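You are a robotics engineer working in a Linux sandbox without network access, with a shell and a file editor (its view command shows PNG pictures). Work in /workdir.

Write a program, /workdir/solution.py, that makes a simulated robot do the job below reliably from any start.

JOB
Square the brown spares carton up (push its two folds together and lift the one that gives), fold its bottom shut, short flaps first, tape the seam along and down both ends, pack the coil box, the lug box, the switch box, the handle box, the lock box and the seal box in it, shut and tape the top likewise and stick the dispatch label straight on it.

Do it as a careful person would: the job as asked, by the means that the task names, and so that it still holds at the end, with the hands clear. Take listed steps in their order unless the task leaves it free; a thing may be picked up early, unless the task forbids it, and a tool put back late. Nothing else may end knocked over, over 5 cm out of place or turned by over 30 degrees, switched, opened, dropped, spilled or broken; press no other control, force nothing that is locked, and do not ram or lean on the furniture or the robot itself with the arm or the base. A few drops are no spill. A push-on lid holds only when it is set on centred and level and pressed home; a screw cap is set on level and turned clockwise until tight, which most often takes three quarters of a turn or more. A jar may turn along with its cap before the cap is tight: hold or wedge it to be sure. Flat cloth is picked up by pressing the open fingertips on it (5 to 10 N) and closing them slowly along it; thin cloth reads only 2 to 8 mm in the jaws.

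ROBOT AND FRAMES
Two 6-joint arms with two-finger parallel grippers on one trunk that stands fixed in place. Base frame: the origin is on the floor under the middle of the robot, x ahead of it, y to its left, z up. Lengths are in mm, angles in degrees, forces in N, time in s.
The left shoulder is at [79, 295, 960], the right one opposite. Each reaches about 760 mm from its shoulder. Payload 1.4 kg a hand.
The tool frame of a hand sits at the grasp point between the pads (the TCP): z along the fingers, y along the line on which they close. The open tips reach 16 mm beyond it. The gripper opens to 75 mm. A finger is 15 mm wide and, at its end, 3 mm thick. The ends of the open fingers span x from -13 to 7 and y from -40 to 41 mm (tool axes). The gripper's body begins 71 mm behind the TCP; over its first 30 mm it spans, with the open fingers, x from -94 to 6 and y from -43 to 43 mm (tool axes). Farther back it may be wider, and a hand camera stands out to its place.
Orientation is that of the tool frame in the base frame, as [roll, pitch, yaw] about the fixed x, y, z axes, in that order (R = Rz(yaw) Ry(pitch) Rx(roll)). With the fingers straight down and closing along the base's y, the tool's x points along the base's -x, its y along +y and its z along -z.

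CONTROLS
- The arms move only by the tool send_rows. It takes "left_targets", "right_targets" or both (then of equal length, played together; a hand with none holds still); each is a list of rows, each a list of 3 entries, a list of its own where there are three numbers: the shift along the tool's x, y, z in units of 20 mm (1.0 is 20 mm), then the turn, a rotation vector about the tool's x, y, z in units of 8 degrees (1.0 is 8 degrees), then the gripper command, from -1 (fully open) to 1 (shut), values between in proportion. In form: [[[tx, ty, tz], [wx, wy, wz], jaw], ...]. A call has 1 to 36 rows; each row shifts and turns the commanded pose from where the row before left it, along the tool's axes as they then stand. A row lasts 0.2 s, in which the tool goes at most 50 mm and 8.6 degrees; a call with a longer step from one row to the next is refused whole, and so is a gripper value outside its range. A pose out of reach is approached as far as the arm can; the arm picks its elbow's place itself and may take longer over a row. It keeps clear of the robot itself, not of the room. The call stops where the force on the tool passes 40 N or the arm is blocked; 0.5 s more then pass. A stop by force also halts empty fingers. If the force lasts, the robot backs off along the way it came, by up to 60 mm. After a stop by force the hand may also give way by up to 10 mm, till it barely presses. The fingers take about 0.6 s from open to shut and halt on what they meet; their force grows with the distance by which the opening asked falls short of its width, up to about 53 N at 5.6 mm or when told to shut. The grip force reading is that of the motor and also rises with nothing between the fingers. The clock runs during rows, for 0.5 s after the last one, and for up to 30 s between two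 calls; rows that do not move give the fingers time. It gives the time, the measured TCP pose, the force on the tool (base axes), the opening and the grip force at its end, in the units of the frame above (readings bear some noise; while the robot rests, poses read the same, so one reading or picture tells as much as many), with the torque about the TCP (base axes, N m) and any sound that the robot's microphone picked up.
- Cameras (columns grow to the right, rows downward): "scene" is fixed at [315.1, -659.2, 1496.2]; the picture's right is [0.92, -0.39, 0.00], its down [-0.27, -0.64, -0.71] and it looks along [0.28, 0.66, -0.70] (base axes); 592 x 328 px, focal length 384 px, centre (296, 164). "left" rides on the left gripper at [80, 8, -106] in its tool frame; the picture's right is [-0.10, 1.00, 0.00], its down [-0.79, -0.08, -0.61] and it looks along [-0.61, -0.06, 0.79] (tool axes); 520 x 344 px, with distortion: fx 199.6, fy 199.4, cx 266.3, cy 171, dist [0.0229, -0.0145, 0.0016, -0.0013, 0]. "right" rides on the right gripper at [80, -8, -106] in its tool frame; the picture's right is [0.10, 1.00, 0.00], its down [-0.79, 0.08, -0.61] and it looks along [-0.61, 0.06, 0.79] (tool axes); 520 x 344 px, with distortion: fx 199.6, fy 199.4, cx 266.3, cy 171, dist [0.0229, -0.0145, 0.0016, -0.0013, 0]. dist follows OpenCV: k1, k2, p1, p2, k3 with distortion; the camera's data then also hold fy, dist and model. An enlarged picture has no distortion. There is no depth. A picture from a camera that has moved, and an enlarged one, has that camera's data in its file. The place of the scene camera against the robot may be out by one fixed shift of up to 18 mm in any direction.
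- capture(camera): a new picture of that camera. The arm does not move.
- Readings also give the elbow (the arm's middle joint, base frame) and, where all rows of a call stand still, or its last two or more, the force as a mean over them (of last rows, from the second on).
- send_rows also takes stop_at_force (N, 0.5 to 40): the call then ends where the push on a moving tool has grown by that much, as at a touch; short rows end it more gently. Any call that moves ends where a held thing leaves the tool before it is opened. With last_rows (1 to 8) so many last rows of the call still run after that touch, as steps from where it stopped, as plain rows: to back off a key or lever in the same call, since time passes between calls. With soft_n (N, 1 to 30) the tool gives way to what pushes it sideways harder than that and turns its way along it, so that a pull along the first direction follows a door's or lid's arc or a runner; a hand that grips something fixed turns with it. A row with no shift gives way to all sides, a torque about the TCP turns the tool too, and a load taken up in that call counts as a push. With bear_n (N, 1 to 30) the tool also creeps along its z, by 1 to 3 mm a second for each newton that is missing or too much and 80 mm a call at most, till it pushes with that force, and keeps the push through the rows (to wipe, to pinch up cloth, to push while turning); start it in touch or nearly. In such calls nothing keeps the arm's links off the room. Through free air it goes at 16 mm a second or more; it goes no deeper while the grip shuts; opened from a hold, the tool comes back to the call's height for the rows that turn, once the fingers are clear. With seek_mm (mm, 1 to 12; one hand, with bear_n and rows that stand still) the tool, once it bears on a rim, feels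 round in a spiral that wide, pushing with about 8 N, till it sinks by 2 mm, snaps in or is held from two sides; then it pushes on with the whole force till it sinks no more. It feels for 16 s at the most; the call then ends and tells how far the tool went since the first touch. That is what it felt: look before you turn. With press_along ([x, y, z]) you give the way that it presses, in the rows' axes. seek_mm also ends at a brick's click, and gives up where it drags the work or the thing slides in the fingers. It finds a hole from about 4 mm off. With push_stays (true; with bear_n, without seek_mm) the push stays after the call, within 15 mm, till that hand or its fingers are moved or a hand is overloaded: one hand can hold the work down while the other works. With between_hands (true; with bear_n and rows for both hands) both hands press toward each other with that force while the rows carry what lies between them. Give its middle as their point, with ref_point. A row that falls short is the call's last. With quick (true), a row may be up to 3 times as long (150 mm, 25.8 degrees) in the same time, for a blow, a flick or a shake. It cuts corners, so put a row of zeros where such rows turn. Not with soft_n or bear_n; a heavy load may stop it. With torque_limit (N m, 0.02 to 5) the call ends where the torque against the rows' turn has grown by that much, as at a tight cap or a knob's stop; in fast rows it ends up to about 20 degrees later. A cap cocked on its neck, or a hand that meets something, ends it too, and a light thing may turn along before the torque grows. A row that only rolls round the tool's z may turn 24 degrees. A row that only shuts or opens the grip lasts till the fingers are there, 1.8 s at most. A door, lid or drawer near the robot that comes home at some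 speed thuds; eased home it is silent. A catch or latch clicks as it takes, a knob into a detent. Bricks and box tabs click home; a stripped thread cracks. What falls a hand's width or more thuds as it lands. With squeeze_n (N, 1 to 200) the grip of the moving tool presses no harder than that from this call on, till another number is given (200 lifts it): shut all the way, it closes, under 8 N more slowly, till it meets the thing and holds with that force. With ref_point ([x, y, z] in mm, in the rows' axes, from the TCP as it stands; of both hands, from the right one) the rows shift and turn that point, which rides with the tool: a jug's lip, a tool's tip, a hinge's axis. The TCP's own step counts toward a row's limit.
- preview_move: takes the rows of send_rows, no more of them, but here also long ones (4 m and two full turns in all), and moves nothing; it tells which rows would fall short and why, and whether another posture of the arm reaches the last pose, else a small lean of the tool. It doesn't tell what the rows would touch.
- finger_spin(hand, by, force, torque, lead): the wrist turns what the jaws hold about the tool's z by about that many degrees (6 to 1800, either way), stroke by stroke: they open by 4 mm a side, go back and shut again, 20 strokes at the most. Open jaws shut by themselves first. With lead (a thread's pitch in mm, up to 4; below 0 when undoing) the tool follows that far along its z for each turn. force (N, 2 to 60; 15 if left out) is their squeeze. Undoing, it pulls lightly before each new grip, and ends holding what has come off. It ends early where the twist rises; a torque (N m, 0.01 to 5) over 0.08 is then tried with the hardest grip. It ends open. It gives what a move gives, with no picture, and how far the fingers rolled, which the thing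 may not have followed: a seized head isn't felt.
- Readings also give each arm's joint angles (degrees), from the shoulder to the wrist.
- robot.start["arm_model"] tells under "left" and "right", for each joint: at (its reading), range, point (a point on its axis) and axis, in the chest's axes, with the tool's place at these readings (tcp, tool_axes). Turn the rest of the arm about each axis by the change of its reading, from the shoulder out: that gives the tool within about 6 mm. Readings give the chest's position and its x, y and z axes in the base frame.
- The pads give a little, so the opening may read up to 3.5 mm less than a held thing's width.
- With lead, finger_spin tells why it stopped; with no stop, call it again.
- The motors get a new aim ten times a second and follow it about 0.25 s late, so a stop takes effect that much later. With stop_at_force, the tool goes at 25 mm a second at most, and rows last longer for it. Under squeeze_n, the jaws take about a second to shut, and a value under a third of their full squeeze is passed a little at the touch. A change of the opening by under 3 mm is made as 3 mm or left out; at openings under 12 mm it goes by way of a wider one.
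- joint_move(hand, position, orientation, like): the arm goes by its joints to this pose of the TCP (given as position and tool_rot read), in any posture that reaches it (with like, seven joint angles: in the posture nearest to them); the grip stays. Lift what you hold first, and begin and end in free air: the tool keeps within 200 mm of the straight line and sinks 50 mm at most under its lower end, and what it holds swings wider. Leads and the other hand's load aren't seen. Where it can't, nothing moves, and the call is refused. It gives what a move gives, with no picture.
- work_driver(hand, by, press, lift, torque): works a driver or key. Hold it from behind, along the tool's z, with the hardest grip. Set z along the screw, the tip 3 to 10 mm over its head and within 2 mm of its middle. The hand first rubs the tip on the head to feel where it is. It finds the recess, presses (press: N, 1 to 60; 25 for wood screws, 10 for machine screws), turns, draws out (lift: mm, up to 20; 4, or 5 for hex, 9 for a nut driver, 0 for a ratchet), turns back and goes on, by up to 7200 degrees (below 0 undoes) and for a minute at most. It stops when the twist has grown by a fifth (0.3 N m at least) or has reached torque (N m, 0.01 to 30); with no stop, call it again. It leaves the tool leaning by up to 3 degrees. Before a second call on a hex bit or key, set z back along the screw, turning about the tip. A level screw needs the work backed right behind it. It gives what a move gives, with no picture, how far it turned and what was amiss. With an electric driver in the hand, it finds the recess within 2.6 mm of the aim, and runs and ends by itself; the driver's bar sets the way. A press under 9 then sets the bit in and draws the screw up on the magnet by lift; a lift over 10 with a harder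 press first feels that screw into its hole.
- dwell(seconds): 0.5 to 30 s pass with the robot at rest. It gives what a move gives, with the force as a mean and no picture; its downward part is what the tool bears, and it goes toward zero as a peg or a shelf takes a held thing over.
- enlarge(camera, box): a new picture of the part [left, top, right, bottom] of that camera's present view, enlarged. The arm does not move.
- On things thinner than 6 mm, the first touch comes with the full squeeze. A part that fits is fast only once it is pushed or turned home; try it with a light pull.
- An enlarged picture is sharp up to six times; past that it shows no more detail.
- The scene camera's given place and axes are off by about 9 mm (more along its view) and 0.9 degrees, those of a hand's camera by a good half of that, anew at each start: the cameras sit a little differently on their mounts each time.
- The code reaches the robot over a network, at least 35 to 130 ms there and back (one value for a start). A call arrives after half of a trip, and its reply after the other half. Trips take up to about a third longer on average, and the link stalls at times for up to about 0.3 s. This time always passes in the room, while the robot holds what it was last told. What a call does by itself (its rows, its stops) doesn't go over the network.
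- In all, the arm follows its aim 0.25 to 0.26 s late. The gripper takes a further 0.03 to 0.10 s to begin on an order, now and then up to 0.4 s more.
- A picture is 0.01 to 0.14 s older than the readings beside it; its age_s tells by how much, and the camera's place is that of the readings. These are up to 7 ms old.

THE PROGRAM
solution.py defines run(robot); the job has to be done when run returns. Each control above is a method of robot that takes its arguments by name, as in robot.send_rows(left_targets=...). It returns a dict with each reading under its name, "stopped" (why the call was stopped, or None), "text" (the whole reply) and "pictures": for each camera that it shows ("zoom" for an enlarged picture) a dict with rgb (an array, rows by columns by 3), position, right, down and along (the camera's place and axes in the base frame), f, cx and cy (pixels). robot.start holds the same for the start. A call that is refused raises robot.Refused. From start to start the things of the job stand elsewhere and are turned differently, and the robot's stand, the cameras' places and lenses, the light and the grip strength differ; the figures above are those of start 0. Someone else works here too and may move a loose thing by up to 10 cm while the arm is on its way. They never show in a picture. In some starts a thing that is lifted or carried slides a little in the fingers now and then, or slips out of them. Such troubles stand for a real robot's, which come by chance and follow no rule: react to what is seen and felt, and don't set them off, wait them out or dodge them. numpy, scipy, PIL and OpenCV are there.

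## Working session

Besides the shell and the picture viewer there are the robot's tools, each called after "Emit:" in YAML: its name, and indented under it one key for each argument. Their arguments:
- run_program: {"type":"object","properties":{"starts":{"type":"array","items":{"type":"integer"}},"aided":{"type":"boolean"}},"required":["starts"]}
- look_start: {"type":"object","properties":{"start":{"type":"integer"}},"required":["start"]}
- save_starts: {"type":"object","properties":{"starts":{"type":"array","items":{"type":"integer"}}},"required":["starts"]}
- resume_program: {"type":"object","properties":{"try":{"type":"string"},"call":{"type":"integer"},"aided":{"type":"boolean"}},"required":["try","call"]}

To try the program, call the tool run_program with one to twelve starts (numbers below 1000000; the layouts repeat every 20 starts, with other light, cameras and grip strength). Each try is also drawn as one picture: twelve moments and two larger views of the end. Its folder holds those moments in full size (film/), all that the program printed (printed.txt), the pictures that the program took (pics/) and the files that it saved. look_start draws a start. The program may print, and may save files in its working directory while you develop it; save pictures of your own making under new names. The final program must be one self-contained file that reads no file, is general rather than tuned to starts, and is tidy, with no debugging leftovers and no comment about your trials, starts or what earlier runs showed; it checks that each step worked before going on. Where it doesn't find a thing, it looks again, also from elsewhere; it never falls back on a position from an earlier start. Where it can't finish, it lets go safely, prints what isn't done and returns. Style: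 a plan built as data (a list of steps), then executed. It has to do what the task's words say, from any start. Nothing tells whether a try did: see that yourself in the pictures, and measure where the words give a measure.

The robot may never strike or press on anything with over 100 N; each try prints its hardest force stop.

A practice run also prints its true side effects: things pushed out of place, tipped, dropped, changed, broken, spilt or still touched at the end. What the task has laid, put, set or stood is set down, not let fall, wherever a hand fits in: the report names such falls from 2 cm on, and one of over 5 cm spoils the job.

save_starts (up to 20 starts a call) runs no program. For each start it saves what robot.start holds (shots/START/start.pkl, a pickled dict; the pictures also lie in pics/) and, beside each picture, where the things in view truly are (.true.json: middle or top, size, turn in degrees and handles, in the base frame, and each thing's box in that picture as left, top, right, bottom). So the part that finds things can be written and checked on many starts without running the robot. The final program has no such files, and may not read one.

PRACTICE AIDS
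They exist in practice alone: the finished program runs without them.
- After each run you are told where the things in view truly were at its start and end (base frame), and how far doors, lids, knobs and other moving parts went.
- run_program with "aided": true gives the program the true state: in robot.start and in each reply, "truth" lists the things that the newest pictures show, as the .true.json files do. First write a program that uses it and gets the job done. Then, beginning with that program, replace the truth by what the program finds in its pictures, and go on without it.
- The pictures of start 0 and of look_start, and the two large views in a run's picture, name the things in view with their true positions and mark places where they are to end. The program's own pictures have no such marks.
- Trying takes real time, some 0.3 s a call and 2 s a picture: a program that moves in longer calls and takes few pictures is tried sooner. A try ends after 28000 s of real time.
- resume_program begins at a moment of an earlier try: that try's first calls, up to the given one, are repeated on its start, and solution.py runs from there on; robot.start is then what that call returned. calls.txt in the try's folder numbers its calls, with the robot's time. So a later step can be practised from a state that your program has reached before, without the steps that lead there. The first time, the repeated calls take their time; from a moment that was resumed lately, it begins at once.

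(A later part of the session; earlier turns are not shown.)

```bash
cd /workdir/dev && wc -l src/*.py && ./sm 072_start21 072_start30 | cut -c1-220 | tail -70
```

```text
   145 src/10_geometry.py
   338 src/20_arm.py
   175 src/25_things.py
   140 src/30_camera.py
   155 src/35_finding.py
   144 src/37_calibration.py
   228 src/40_job.py
   196 src/50_boxes.py
   312 src/60_carton.py
   253 src/70_taping.py
    76 src/75_packing.py
   134 src/80_label.py
   114 src/90_plan.py
  2410 total
# 072_start21
== 17 lay it down  #410
   seen (394,-146,-90) corner 90  (90,90,90,90) | true bb=90 fb=90 ft=1 lb=92 lw=88 rb=90 c(314,-140,866) -91 90
   NOT OK
== 17 lay it down AGAIN 1 #428
== 18 stand it on its bottom  #447
   seen (389,-140,-90) corner 91 lying (0,0,0,0) | true bb=90 fb=90 lb=91 lt=1 lw=88 rb=89 rt=1 c(261,-139,866) -90 90
   NOT OK
== 18 stand it on its bottom AGAIN 1 #465
   seen (398,-144,-88) corner 89 lying (0,0,0,0) | true bb=90 fb=90 ft=1 lb=91 lt=1 lw=88 rb=89 rt=1 c(270,-145,866) -87 90
   NOT OK
== 18 stand it on its bottom AGAIN 2 #483
   seen (402,-141,-89) corner 90 lying (0,0,0,0) | true bb=90 fb=90 ft=1 lb=91 lt=1 lw=88 rb=89 rt=1 c(272,-142,866) -89 90
   NOT OK
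== 18 stand it on its bottom AGAIN 3 #501
   seen (397,-142,-88) corner 90 lying (0,0,0,0) | true bb=90 fb=90 ft=1 lb=91 lt=1 lw=88 rb=89 rt=1 c(269,-143,866) -88 90
   NOT OK
FAILED
# 072_start30
== 2 slide the flat carton into reach  #104
   seen (337,-257,-83) corner 2 lying (0,0,0,0) | true lw=2 c(341,-188,742) -84 0
   NOT OK
== 2 slide the flat carton into reach AGAIN 1 #117
== 18 stand it on its bottom  #454
   seen (401,-155,-90) corner 91 lying (0,0,0,0) | true bt=1 fb=90 lw=87 rb=89 c(414,-158,895) -91 180
   NOT OK
== 18 stand it on its bottom AGAIN 1 #472
   seen (400,-155,-90) corner 91 lying (0,0,0,0) | true bt=1 fb=90 lw=87 rb=89 c(413,-157,895) -92 180
   NOT OK
== 18 stand it on its bottom AGAIN 2 #490
   seen (395,-155,-91) corner 91 lying (0,0,0,0) | true bt=1 fb=90 lw=87 rb=89 c(408,-158,895) -92 180
   NOT OK
== 18 stand it on its bottom AGAIN 3 #508
   seen (392,-154,-90) corner 92 lying (0,0,0,0) | true bt=1 fb=90 lw=87 rb=89 c(406,-157,895) -91 180
   NOT OK
FAILED
```

```bash
cd /workdir/dev && cat src/60_carton.py
```

```text
# ------------------------------------------------------------------------------------------ erecting the carton

ACROSS = -90.0      # the carton's yaw for most of the work
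CREASE_TIME = 12    # seconds for which a crease is held to make it set
# Where the hands reach the carton best at each stage, and how far its middle has to be from the table's edge.
STATIONS = {'opening': (Carton(390, -230, ACROSS), 75),
            'turning': (Carton(400, -145, ACROSS, 90), 95),
            'packing': (Carton(385, -65, ACROSS, 90, False, 90), 85),
            'taping': (Carton(428, -140, -34, 90, False, 90, 90, 90, 90, 90), 85)}


def see_carton(job, guesses=(), **steps):
    """Look at the carton from rest and fit its place and the named angles: near the guesses, or else farther afield."""
    job.rest()
    guesses = [job.carton, *guesses]
    for margin in (70, 220):
        evidence = Evidence(job.look(job.carton, margin), 'carton', 'table pale dark')
        carton = evidence.fit(guesses, x=12, y=12, yaw=4, **steps)
        if evidence.support(carton) > 0.8 and carton.is_near(job.carton, margin - 20, 180):
            job.things['carton'] = carton
            return carton
        shifts = itertools.product(guesses, range(-80, 81, 40), range(-80, 81, 40), (-25, 0, 25))
        guesses = [guess.moved_to(guess.x + x, guess.y + y, guess.yaw + turn) for guess, x, y, turn in shifts]
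    raise Trouble('the carton is not in view')


def suitability(job, station, near):
    """How much room there is for a station's work, boxes aside, where a thing stands; far below 0 if there is none."""
    place, trial = STATIONS[station][0].moved_to(near.x, near.y, near.yaw), copy(job)
    fixtures = {'gun': job.gun_place, **{name: job.things[name] for name in ('feeder', 'label', 'card')}}
    trial.things, trial.held_gun, shapes, ways = {**fixtures, 'carton': place}, HeldGun(Pose()), [place], []
    if station == 'opening':
        shapes += [place.bent(90), place.bent(145), slid(job.carton, place, 0.5), slid(job.carton, place, 0.8)]
        ways = [([way for way in opening_ways(trial, 0) if way.arm is arm], ['carton']) for arm in job.arms]
    if station == 'taping':
        ways = [(peeling_ways(trial, fixtures['label']), ['feeder', 'label']), ([rubbing_way(trial, 0)], ['carton'])]
        ways += [(rolling_ways(trial, stretch), ['carton', 'gun']) for stretch in STRETCHES.values()]
    room = min(fixture.room([shape.hull for shape in shapes]) for fixture in fixtures.values())
    return min([1, 0.5 + room / 50 - 9 * (room < 4)] + [2 * trial.merit(*each) for each in ways])


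def choose_station(job, station):
    """The place on the table nearest to the best one that is still suitable if it is missed a little."""
    wanted, inset = STATIONS[station]
    spots = [(max(wanted.x + x, job.edge + inset), wanted.y + y) for x in range(0, -75, -10) for y in range(-70, 50, 10)]
    best, best_worth = None, -np.inf
    for detour, x, y in sorted({(norm(vec(x - wanted.x, y - wanted.y)) / 100, x, y) for x, y in spots}):
        if 1 - detour > best_worth:
            worth = min(suitability(job, station, Thing(x + miss, y - miss, wanted.yaw)) for miss in (-8, 8)) - detour
            if worth > best_worth:
                best, best_worth = wanted.moved_to(x, y, wanted.yaw), worth
    return best


def is_at_station(job, station, length, angle):
    carton, place = job.carton, job.stations[station]
    return carton.is_near(place, 8, 3) or carton.is_near(place, length, angle) and suitability(job, station, carton) > -5


def slid(carton, goal, share):
    """The flat carton on its way to a goal: it comes away from the things behind it before it goes sideways."""
    return replace(carton.towards(goal, share), y=carton.y + share * min(share, 1) * (goal.y - carton.y))


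def slide_ways(job, share):
    """Ways to draw the flat carton a share of the way to its station with a fingertip of each hand."""
    feet = [slid(job.carton, job.stations['opening'], each).foot for each in np.linspace(0, share, 5)]
    for arm, along, near, lean in itertools.product(job.arms, (60, 100, 140), (40, -20, -95), (0, 10, 25, 40, 55)):
        spot = vec(-arm.side * along - 25, near, 2 * BOARD)
        R = feet[0].R.T @ fingers(bearing(arm, feet[0](spot)), lean)
        drag = (feet[-1](spot) - feet[0](spot)) / (norm(feet[-1](spot) - feet[0](spot)) + 5)
        touch, end = (Aim.against(foot(spot), foot.R @ R, -Z, 7) for foot in (feet[0], feet[-1]))
        stroke = [Aim.against(foot(spot), foot.R @ R, -Z, 7, 5.5 * drag) for foot in feet]
        aims = [touch.relaxed().shifted(50 * Z), touch.relaxed(), touch, *stroke, end, end.relaxed(),
                end.relaxed().shifted(50 * Z)]
        yield Way(arm, aims, cost=lean / 150 - along / 400)


def slide_flat(job):
    """The fingers go a little farther than the carton is to go, since it creeps back under them."""
    carton, goal = see_carton(job), job.stations['opening']
    creep = min(25 / (carton.foot.distance(goal.foot) @ (1, 2) + 1), 0.6)
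    pairs = (job.choose_pair(slide_ways(job, share), ['carton']) for share in (1 + creep, 1, 0.6))
    pair = needed(next(filter(None, pairs), None), 'slide the carton')
    job.begin(*pair)
    job.follow(pair, 1, speed=14)
    job.things['carton'] = slid(carton, goal, 0.9)


def flat_in_place(job):
    see_carton(job)
    return is_at_station(job, 'opening', 25, 6)


def wedge_ways(job, pushes):
    """Ways for the left fingertips to lie on the table against the left fold and meet some pushes there."""
    carton, inward = job.carton, job.carton.foot.R[:, 0]
    crease = carton.foot((-WIDTH / 2 * cos(carton.corner) - LENGTH / 2 - 2, 0, 2))
    for toe in (0, 12, 25):
        R = fingers(carton.yaw + toe, 45, 90)
        aims = [Aim.at(crease - 20 * inward + 35 * Z, R), Aim.at(crease - 15 * inward, R), Aim.at(crease, R, -1 * Z)]
        yield Way(job.left, aims + [Aim.at(crease, R, push * inward - (3 + push / 4) * Z) for push in pushes], cost=toe / 100)


def opening_ways(job, force):
    """Ways to hold the left fold while the right one is pushed towards it and lifted.

    The push only opens the carton if it meets the lower layer on the left and the upper one on the right,
    so the right fingers lean back a little.
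    """
    carton, along = job.carton, job.carton.foot.R[:, 0]
    stages = [(2, 10), (9, 12), (9, force), (14, 20), (20, 12), (40, 7), (60, 5), (80, 4), (98, 4)]    # angle, push
    if carton.corner > 9:
        stages = [(carton.corner, 1)] + [stage for stage in stages if stage[0] > carton.corner + 5]
    yield from wedge_ways(job, [push for _, push in stages])
    pivot = carton.foot((LENGTH / 2 - WIDTH / 2 * cos(carton.corner)) * X)
    tips = [pivot + (WIDTH * cos(angle) + 5 + 6 * sin(angle)) * along + max(0.85 * WIDTH * sin(angle) - 3, 1) * Z
            for angle, _ in stages]
    for lean in (0, 10, 20):
        R = spin(along, lean) @ fingers(carton.yaw + 180, -4, -90)
        part = TIP + 9 * min(lean, 1) * X
        aims = [Aim.at(tips[0] + shift, R, part=part) for shift in (20 * along + 35 * Z, 20 * along, ZERO)]
        aims += [Aim.at(tip, R, -push * along, part) for tip, (_, push) in zip(tips, stages)]
        yield Way(job.right, aims, cost=lean / 100)


def open_up(job):
    if job.attempt and job.carton.corner < 9 and not flat_in_place(job):
        slide_flat(job)
        see_carton(job)
    pair = needed(job.choose_pair(opening_ways(job, min(25 + 3 * job.attempt, 32)), ['carton']), 'reach both folds')
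    job.begin(*pair)
    job.follow(pair, 1, speed=9)
    job.rig.wait(CREASE_TIME)
    left, right = (way.aims for way in pair)
    aside = right[-3].relaxed().shifted(60 * job.carton.foot.R[:, 0])
    job.rig.move({job.right: [right[-2], right[-3].relaxed(), aside], job.left: [left[2], left[2], left[0]]}, 12)
    job.things['carton'] = job.carton.bent(60)


def opened(job):
    return see_carton(job, [job.carton.bent(corner) for corner in (2, 20, 40, 80)], corner=8).corner > 38


def bending_ways(job, angles):
    """Ways to lay the side of the right fingers on the raised fold and lead the walls through some angles."""
    carton, along = job.carton, job.carton.foot.R[:, 0]
    pivot = carton.foot((LENGTH / 2 - WIDTH / 2 * cos(carton.corner) + 2, 0, BOARD + 2))
    folds = [pivot + WIDTH * (cos(angle) * along + sin(angle) * Z) for angle in angles]
    pushes = np.interp(angles, (50, 90, 115, 140), (4, 1.5, 0, -1.5))
    for toe in (0, 15, 30):
        R, side = fingers(carton.yaw + toe, 38, 90), vec(-5, 9, -6)
        aims = [Aim.at(fold, R, -5 * Z - push * along, side) for fold, push in zip(folds, pushes)]
        first, last = aims[0].relaxed(), aims[-1].relaxed()
        yield Way(job.right, [first.shifted(25 * (along + Z)), first, *aims[:-1], last, last.shifted(30 * (along + Z))],
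                  cost=toe / 100)


def overbend(job):
    """Lean the walls past upright, so that they spring back square."""
    carton = job.carton
    wedge = job.choose(wedge_ways(job, [2]), ['carton']) if carton.corner < 75 else None
    if wedge:
        job.begin(wedge)
        job.follow([wedge], 1)
    angles = [*np.linspace(carton.corner, 92, 3), 115, job.wall_bend, 115, 90]
    scenes = [carton.bent(angle).blocks() for angle in angles[:1] * 2 + angles + angles[-1:]]
    way = needed(job.choose(bending_ways(job, angles), ['carton'], scenes), 'reach the top of the carton')
    job.begin(way)
    job.follow([way], 1, 5, speed=9)
    job.things['carton'] = carton.bent(90)
    if wedge:
        job.follow([wedge], 0, 1)
        job.rest(job.left)
    job.follow([way], 5, 7, speed=9)
    job.rig.wait(CREASE_TIME)
    job.follow([way], 7, speed=9)


def square(job):
    short = 90 - see_carton(job, corner=6).corner
    job.wall_bend = min(job.wall_bend + short, 152)
    return abs(short) < 4


# ---------------------------------------------------------------------------------- turning and folding the carton

def carry_ways(job, poses):
    """Ways to squeeze the carton's end walls between the edges of two fingertips and take it through some poses."""
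    lifts = [ZERO] + [job.carton_weight / 2 * Z] * (len(poses) - 2) + [ZERO]
    for arm, phase, lean, flip in itertools.product(job.arms, range(0, 360, 4), (20, 28, 33, 38, 46, 55), (0, 180)):
        own = spin(X, phase) @ spin(Y, arm.side * lean) @ spin(Z, 90 + flip)
        aims = [Aim.against(pose(-arm.side * (LENGTH / 2 + BOARD) * X), pose.R @ own, arm.side * pose.R[:, 0],
                            3 + job.carton_weight, lift) for pose, lift in zip(poses, lifts)]
        first, last = aims[0].relaxed(), aims[-1].relaxed()
        before, after = (-arm.side * pose.R[:, 0] for pose in (poses[0], poses[-1]))
        yield Way(arm, [first.shifted(25 * before), first, *aims, last, last.shifted(25 * after)], cost=abs(38 - lean) / 100)


def carry(job, end, settle=0):
    """Carry the carton just above the table till its middle has the pose `end`.

    It does the last `settle` degrees of a tilt by itself as it is set down.
    """
    carton = job.carton
    start, turned = carton.middle, end @ Pose(R=spin(X, settle))
    aloft = [start.towards(turned, share) for share in np.linspace(0, 1, 6)]
    lows = [min(block.corners()[:, 2].min() for block in carton.blocks(pose)) for pose in aloft]
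    aloft = [pose.shifted((TABLE + 18 - low) * Z) for pose, low in zip(aloft, lows)]
    scenes = [carton.blocks(pose) for pose in [start] * 3 + aloft + [end] * 3]
    ways = carry_ways(job, [start, *aloft, turned])
    pair = needed(job.choose_pair(ways, ['carton'], scenes), 'take the carton by its ends')
    job.begin(*pair)
    job.follow(pair, 1, 3, speed=10)
    shifts = job.rig.track({way.arm: way.aims[3:-3] for way in pair}, 10, squeezing=True) * (1, 1, 0)
    job.rig.move({way.arm: [way.arm.shifted_in_reach(aim, shift) for aim in way.aims[-3:]]
                  for way, shift in zip(pair, shifts)}, 10)


def stand_up(job):
    """Turn the end that faces the robot up."""
    goal = replace(at_station(job, 'turning'), lying=False)
    carry(job, goal.middle, settle=12)
    job.things['carton'] = goal


def standing(job):
    return not see_carton(job, [replace(job.carton, lying=True)], corner=4).lying


def lay_down(job):
    """Tip the taped end away from the robot, so that the open one faces it."""
    goal = replace(job.stations['turning'], lower=90)
    carry(job, goal.middle @ Pose(R=spin(X, 180)), settle=12)
    job.things['carton'] = goal


def lying(job):
    return see_carton(job, [replace(job.stations['turning'], lying=False, **dict.fromkeys(WALLS, 90))]).lying


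def at_station(job, station):
    place = job.stations[station]
    return job.carton.moved_to(place.x, place.y, place.yaw)


def lift_over(job, station):
    goal = at_station(job, station)
    carry(job, goal.middle)
    job.things['carton'] = goal


def arrived(job, station):
    see_carton(job, [at_station(job, other) for other in STATIONS])
    return is_at_station(job, station, 20, 7)


def fold_ways(job, flaps, angles, torque):
    """Ways to push two opposite flaps over with a fingertip each.

    The push lags behind the flaps' turn, so that it does not drive the fingertips down to the creases.
    """
    for (arm, name), toe, lean, roll, straighten in itertools.product(
            zip(job.arms, flaps), range(-75, 76, 25), (25, 38, 50, 62), (0, -45, 45, -90, 90), (0, 28)):
        upright = job.carton.flap(name, 0).R
        start, aims = fingers(atan(upright[1, 1], upright[0, 1]) + toe, lean, roll), []
        for angle in angles:
            flap, reach = job.carton.flap(name, angle), np.interp(angle, (30, 90), (63, 55))
            R = spin(upright[:, 0], -straighten * angle / angles[-1]) @ start
            push = job.carton.flap(name, angle - np.interp(angle, (30, 90), (20, 0))).R[:, 1]
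            aims.append(Aim.against(flap((0, -BOARD / 2, reach)), R, push, torque * 1000 / reach * (angle > angles[0])))
        clear = aims[0].shifted(-25 * job.carton.flap(name, angles[0]).R[:, 1])
        yield Way(arm, [clear] + aims, cost=abs(toe) / 300 + abs(lean - 50) / 200)


def fold(job, flaps, angle, torque):
    """Fold two opposite flaps over together and hold them there till their creases have set."""
    angles = np.linspace(min(getattr(job.carton, name) for name in flaps), angle, 6)
    scenes = [replace(job.carton, **dict.fromkeys(flaps, each)).blocks() for each in (angles[0], *angles)]
    pair = needed(job.choose_pair(fold_ways(job, flaps, angles, torque), ['carton'], scenes), 'reach the flaps')
    job.begin(*pair)
    job.rig.track({way.arm: way.aims[1:] + way.aims[-1:] for way in pair}, 7)
    job.rig.wait(CREASE_TIME)
    springs_to = np.flatnonzero(angles > 0.5 * angle)[0]
    back = {way.arm: [aim.relaxed() for aim in way.aims[-2:springs_to:-1]] for way in pair}
    job.rig.move({arm: aims + [aims[-1].shifted(-45 * aims[-1].pose.R[:, 2])] for arm, aims in back.items()}, 9)
    job.update_carton(**dict.fromkeys(flaps, 0.6 * angle))


def fold_short(job):
    fold(job, ('left', 'right'), 140 if job.packed else 146, 0.27)


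def short_folded(job):
    led_through = min(job.carton.left, job.carton.right) > 80
    carton = see_carton(job, left=20, right=20)
    return led_through and min(carton.left, carton.right) > 65


def fold_long(job):
    if job.attempt and max(job.carton.front, job.carton.back) < 25:
        job.update_carton(left=50, right=50)
        fold_short(job)
        see_carton(job)
    fold(job, ('back', 'front'), 90, 0.45)


def long_folded(job):
    carton = see_carton(job, front=16, back=16)
    return min(carton.front, carton.back) > 42
```

```bash
cd /workdir/dev && cat src/25_things.py src/90_plan.py
```

```text
# ------------------------------------------------------------------------------------------------------ things

LENGTH, WIDTH, BOARD, FLAP, SLOT = 220.0, 150.0, 3.5, 76.0, 2.5    # the carton; length and width are inner ones
LONG_HINGE, SHORT_HINGE = 50.5, 47.0                              # from the carton's middle to the flaps' creases
WALLS = ('front', 'right', 'back', 'left')
BOXES = {'coil': ('yellow', (52, 70, 38)), 'lug': ('green', (46, 66, 34)), 'switch': ('blue', (40, 58, 30)),
         'handle': ('red', (36, 74, 28)), 'lock': ('orange', (42, 50, 26)), 'seal': ('purple', (34, 48, 24))}
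LABEL_SIZE = vec(76, 114, 1)
FEEDER_SIZE = vec(120, 118, 75)
ROLL_RADIUS, ROLLER_RADIUS, TAPE_WIDTH = 53.0, 12.0, 48.0
ROLLER = vec(104, -60, 0)    # in the tape gun's frame, whose origin is the middle of the roll


@dataclass(frozen=True)
class Thing:
    """Something that stands on the table."""
    x: float = 0.0
    y: float = 0.0
    yaw: float = 0.0

    @property
    def foot(self):
        return Pose(vec(self.x, self.y, TABLE), spin(Z, self.yaw))

    def blocks(self):
        raise NotImplementedError

    def solids(self):
        """Convex sets of points that together give its silhouette."""
        return [block.corners() for block in self.blocks()]

    def room(self, blocks):
        """How far it is from some blocks."""
        shares = np.stack(grid(*[np.linspace(-1, 1, 7)] * 3), axis=-1)
        points = np.concatenate([own.pose(own.half * shares) for own in self.blocks()])
        return min(block.distance(points).min() for block in blocks)

    def moved_to(self, x, y, yaw):
        return replace(self, x=x, y=y, yaw=yaw)

    def towards(self, other, share):
        x, y, _ = self.foot.towards(other.foot, share).p
        return self.moved_to(x, y, self.yaw + share * wrap(other.yaw - self.yaw))

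    def is_near(self, other, length, angle):
        return bool((self.foot.distance(other.foot) < (length, angle)).all())


@dataclass(frozen=True)
class Cuboid(Thing):
    size: tuple = ()
    raised: float = 0.0

    @property
    def middle(self):
        return self.foot.shifted((self.raised + self.size[2] / 2) * Z)

    def blocks(self):
        return [Block(self.middle, vec(*self.size) / 2)]

    def overlap(self, other):
        """The share of its ground plan that lies in another's."""
        shares = np.linspace(-0.45, 0.45, 10)
        points = other.foot.local(self.foot(np.stack(grid(shares, shares, [0]), axis=-1) * self.size))
        return (abs(points) <= vec(*other.size) / 2).all(axis=1).mean()


@dataclass(frozen=True)
class Card(Thing):
    """The instruction card, by the middle of its lower edge."""

    def blocks(self):
        return [Block.between((0, -210, 0), (6, 210, 328), self.foot @ Pose(R=spin(Y, 36)))]


@dataclass(frozen=True)
class Gun(Thing):
    """The tape gun lying on its side: x from the handle towards the roller."""

    @property
    def middle(self):
        return self.foot.shifted(29 * Z)

    @staticmethod
    def parts(frame):
        """The handle, the head and the roll."""
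        spans = [((-191, -41, -14), (-63, -13, 14)), ((50, -72, -29), (116, -25, 29)),
                 ((-53, -34, -29), (53, 34, 29)), ((-34, -53, -29), (34, 53, 29))]
        return [Block.between(low, high, frame) for low, high in spans]

    @staticmethod
    def outline(frame):
        turn, z = grid(np.arange(0, 360, 15), (-TAPE_WIDTH / 2, TAPE_WIDTH / 2))
        return [frame(np.column_stack([ROLL_RADIUS * cos(turn), ROLL_RADIUS * sin(turn), z])), Gun.parts(frame)[0].corners()]

    def blocks(self):
        return self.parts(self.middle)

    def solids(self):
        return self.outline(self.middle)


@dataclass(frozen=True)
class Carton(Thing):
    """The carton, by its middle. Its x runs along the long walls and its z towards the end that is worked on.

    That end faces up, or the robot while the carton lies on its front wall. Its flaps' angles go by their
    walls' names, from 0 (in line with the wall) to 90 (shut); `lower` is the angle of the other end's flaps.
    """
    corner: float = 2.0    # the angle between front and left wall
    lying: bool = True
    lower: float = 0.0
    front: float = 0.0
    right: float = 0.0
    back: float = 0.0
    left: float = 0.0

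    @property
    def middle(self):
        if self.lying:
            return self.foot @ Pose((BOARD + WIDTH / 2 * sin(self.corner)) * Z, spin(X, 90))
        return self.foot.shifted((LONG_HINGE + max(FLAP * cos(self.lower), BOARD / 2)) * Z)

    @property
    def lid(self):
        """The middle of the outer face that the shut long flaps make."""
        return self.middle @ Pose((LONG_HINGE + BOARD / 2) * Z)

    @property
    def hull(self):
        slant = WIDTH / 2 * vec(abs(cos(self.corner)), sin(self.corner), 0)
        return Block(self.middle, slant + (LENGTH / 2 + 2 * BOARD, BOARD, LONG_HINGE + FLAP))

    def bent(self, corner):
        """The lying carton with its walls at another angle and its front wall where it was."""
        x, y, _ = self.foot(WIDTH / 2 * (cos(corner) - cos(self.corner)) * X)
        return replace(self, x=x, y=y, corner=corner)

    def wall(self, name):
        """A wall's frame in the carton's (y inward), half its length and half its height."""
        side = WIDTH * vec(cos(self.corner), sin(self.corner), 0)
        flip = spin(Z, 180 * (name in ('back', 'left')))
        if name in ('front', 'back'):
            return Pose(flip @ -side / 2, flip) @ Pose(-BOARD / 2 * Y), LENGTH / 2, LONG_HINGE
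        return Pose(flip @ X * LENGTH / 2, flip @ spin(Z, self.corner)) @ Pose(-BOARD / 2 * Y), WIDTH / 2, SHORT_HINGE

    def flap(self, name, angle):
        """An upper flap's frame: on its crease, y inward and z along the flap."""
        frame, _, hinge = self.wall(name)
        return self.middle @ frame @ Pose(hinge * Z, spin(X, -angle))

    def blocks(self, middle=None):
        middle, blocks = middle or self.middle, []
        for name in WALLS:
            frame, half, hinge = self.wall(name)
            frame = middle @ frame
            blocks.append(Block(frame, vec(half, BOARD / 2, hinge)))
            for height, angle in ((hinge, getattr(self, name)), (-hinge, 180 - self.lower)):
                flap = frame @ Pose(height * Z, spin(X, -angle)) @ Pose(FLAP / 2 * Z)
                blocks.append(Block(flap, vec(half - SLOT, BOARD / 2, FLAP / 2)))
        return blocks


def flat_outline():
    """The outer edges of a flat carton's upper face, anticlockwise, in the frame of its foot."""
    end, fold = (LENGTH + WIDTH) / 2, (WIDTH - LENGTH) / 2
    short, long = SHORT_HINGE + FLAP, LONG_HINGE + FLAP
    half = [((end, 0), (end, SHORT_HINGE)), ((end - SLOT, LONG_HINGE), (end - SLOT, long)),
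            ((end - SLOT, long), (fold + SLOT, long)), ((fold - SLOT, short), (SLOT - end, short)),
            ((SLOT - end, short), (SLOT - end, LONG_HINGE)), ((-end, SHORT_HINGE), (-end, 0))]
    edges = np.concatenate([half, np.array(half)[:, ::-1] * (1, -1)])
    height = 2 * BOARD + (np.minimum(edges[..., :1], fold) + end) * sin(Carton.corner)
    return np.concatenate([edges, height], axis=-1)


# ---------------------------------------------------------------------------------------------------- the plan

class Step(NamedTuple):
    name: str
    act: Callable
    done: Callable    # looks or feels whether the step has worked
    args: tuple = ()
    at: str = None    # the station where the carton has to be
    tries: int = 4


PLAN = [
    Step('find everything', survey, all_found),
    Step('make room', make_room, room_made),
    Step('slide the flat carton into reach', slide_flat, flat_in_place, tries=6),
    Step('make room there', make_room, room_made),
    Step('push the folds together', open_up, opened),
    Step('square the carton up', overbend, square),
    Step('turn its bottom up', stand_up, standing, at='turning'),
    Step('fold the short bottom flaps', fold_short, short_folded, at='turning'),
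    Step('turn the carton for taping its bottom', lift_over, arrived, ('taping',)),
    Step('fold the long bottom flaps', fold_long, long_folded, at='taping'),
    Step('fetch the tape gun', fetch_gun, has_gun),
    *(Step(f'tape the {name} of the bottom', tape, taped, (name,), 'taping') for name in STRETCHES),
    Step('lay the tape gun down', lay_gun_down, gun_down),
    Step('turn the carton back', lift_over, arrived, ('turning',)),
    Step('lay it down', lay_down, lying),
    Step('stand it on its bottom', stand_up, standing, at='turning'),
    *(Step(f'pack the {name} box', pack, packed, (name,), 'turning') for name in ('coil', 'lug', 'switch', 'handle')),
    Step('bring the carton between the hands', lift_over, arrived, ('packing',)),
    *(Step(f'pack the {name} box', pack, packed, (name,), 'packing') for name in ('lock', 'seal')),
    Step('fold the short top flaps', fold_short, short_folded, at='packing'),
    Step('turn the carton for taping its top', lift_over, arrived, ('taping',)),
    Step('fold the long top flaps', fold_long, long_folded, at='taping'),
    Step('fetch the tape gun again', fetch_gun, has_gun),
    *(Step(f'tape the {name} of the top', tape, taped, (name,), 'taping') for name in STRETCHES),
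    Step('lay the tape gun down again', lay_gun_down, gun_down),
    Step('put it back in its place', return_gun, gun_returned),
    Step('take the label', take_label, has_label, at='taping'),
    Step('lay it on the carton', lay_label, labelled, tries=1),
    Step('rub it down', rub_label, rubbed),
]


def back_off(job):
    """After a fault, let go of what is not being carried and draw the hands back."""
    for arm in job.arms:
        opening = job.rig.opening(arm)
        if opening < 12 and not job.held_label:
            arm.load = Load()
        if not arm.load.balls and opening > arm.gap + 2:
            job.rig.grip(arm, min(opening + 20, OPEN))
    if has_gun(job):
        job.rest(job.right)
    paths = {}
    for arm in job.arms:
        here = Aim(arm.tool(np.clip(arm.q, JOINT_LOW, JOINT_HIGH)))
        away = here.shifted(35 * Z - 35 * here.pose.R[:, 2])
        if here.pose.p[2] < TABLE + 280 and job.rate(Way(arm, [away], arm.gap), job.things, []) > 0:
            paths[arm] = [here, away]
    if paths:
        job.rig.move(paths, 10)


def empty_hands(job):
    """Set down whatever the hands still carry."""
    if has_gun(job):
        lay_gun_down(job)
    job.rest()


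def recover(job):
    back_off(job)
    for arm in job.arms:
        if arm.load.box:
            set_box_down(job, arm)


def guarded(job, action, *args):
    """Gives what an action gives; where it fails, tells why and gets the hands clear."""
    for call in [lambda: action(job, *args)] + [lambda: recover(job)] * 3:
        try:
            return call()
        except (Trouble, job.rig.robot.Refused) as trouble:
            print(f'Trouble: {trouble}')
    return None


def carry_out(job, step):
    """Act, after bringing the carton back if it has strayed from the step's station."""
    if step.at and not is_at_station(job, step.at, *((38, 14) if job.attempt < 2 else (12, 4))):
        empty_hands(job)
        lift_over(job, step.at)
        see_carton(job)
    step.act(job, *step.args)


def perform(job, step):
    """Repeat a step until its check passes or its tries are used up."""
    for job.attempt in range(step.tries):
        guarded(job, carry_out, step)
        if guarded(job, step.done, *step.args):
            return True
    return False


def run(robot):
    job = Job(robot)
    for number, step in enumerate(PLAN):
        if not perform(job, step):
            guarded(job, empty_hands)
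            print('Not done: ' + '; '.join(left.name for left in PLAN[number:]))
            return
    print('Done: the carton is packed, taped and labelled.')
```

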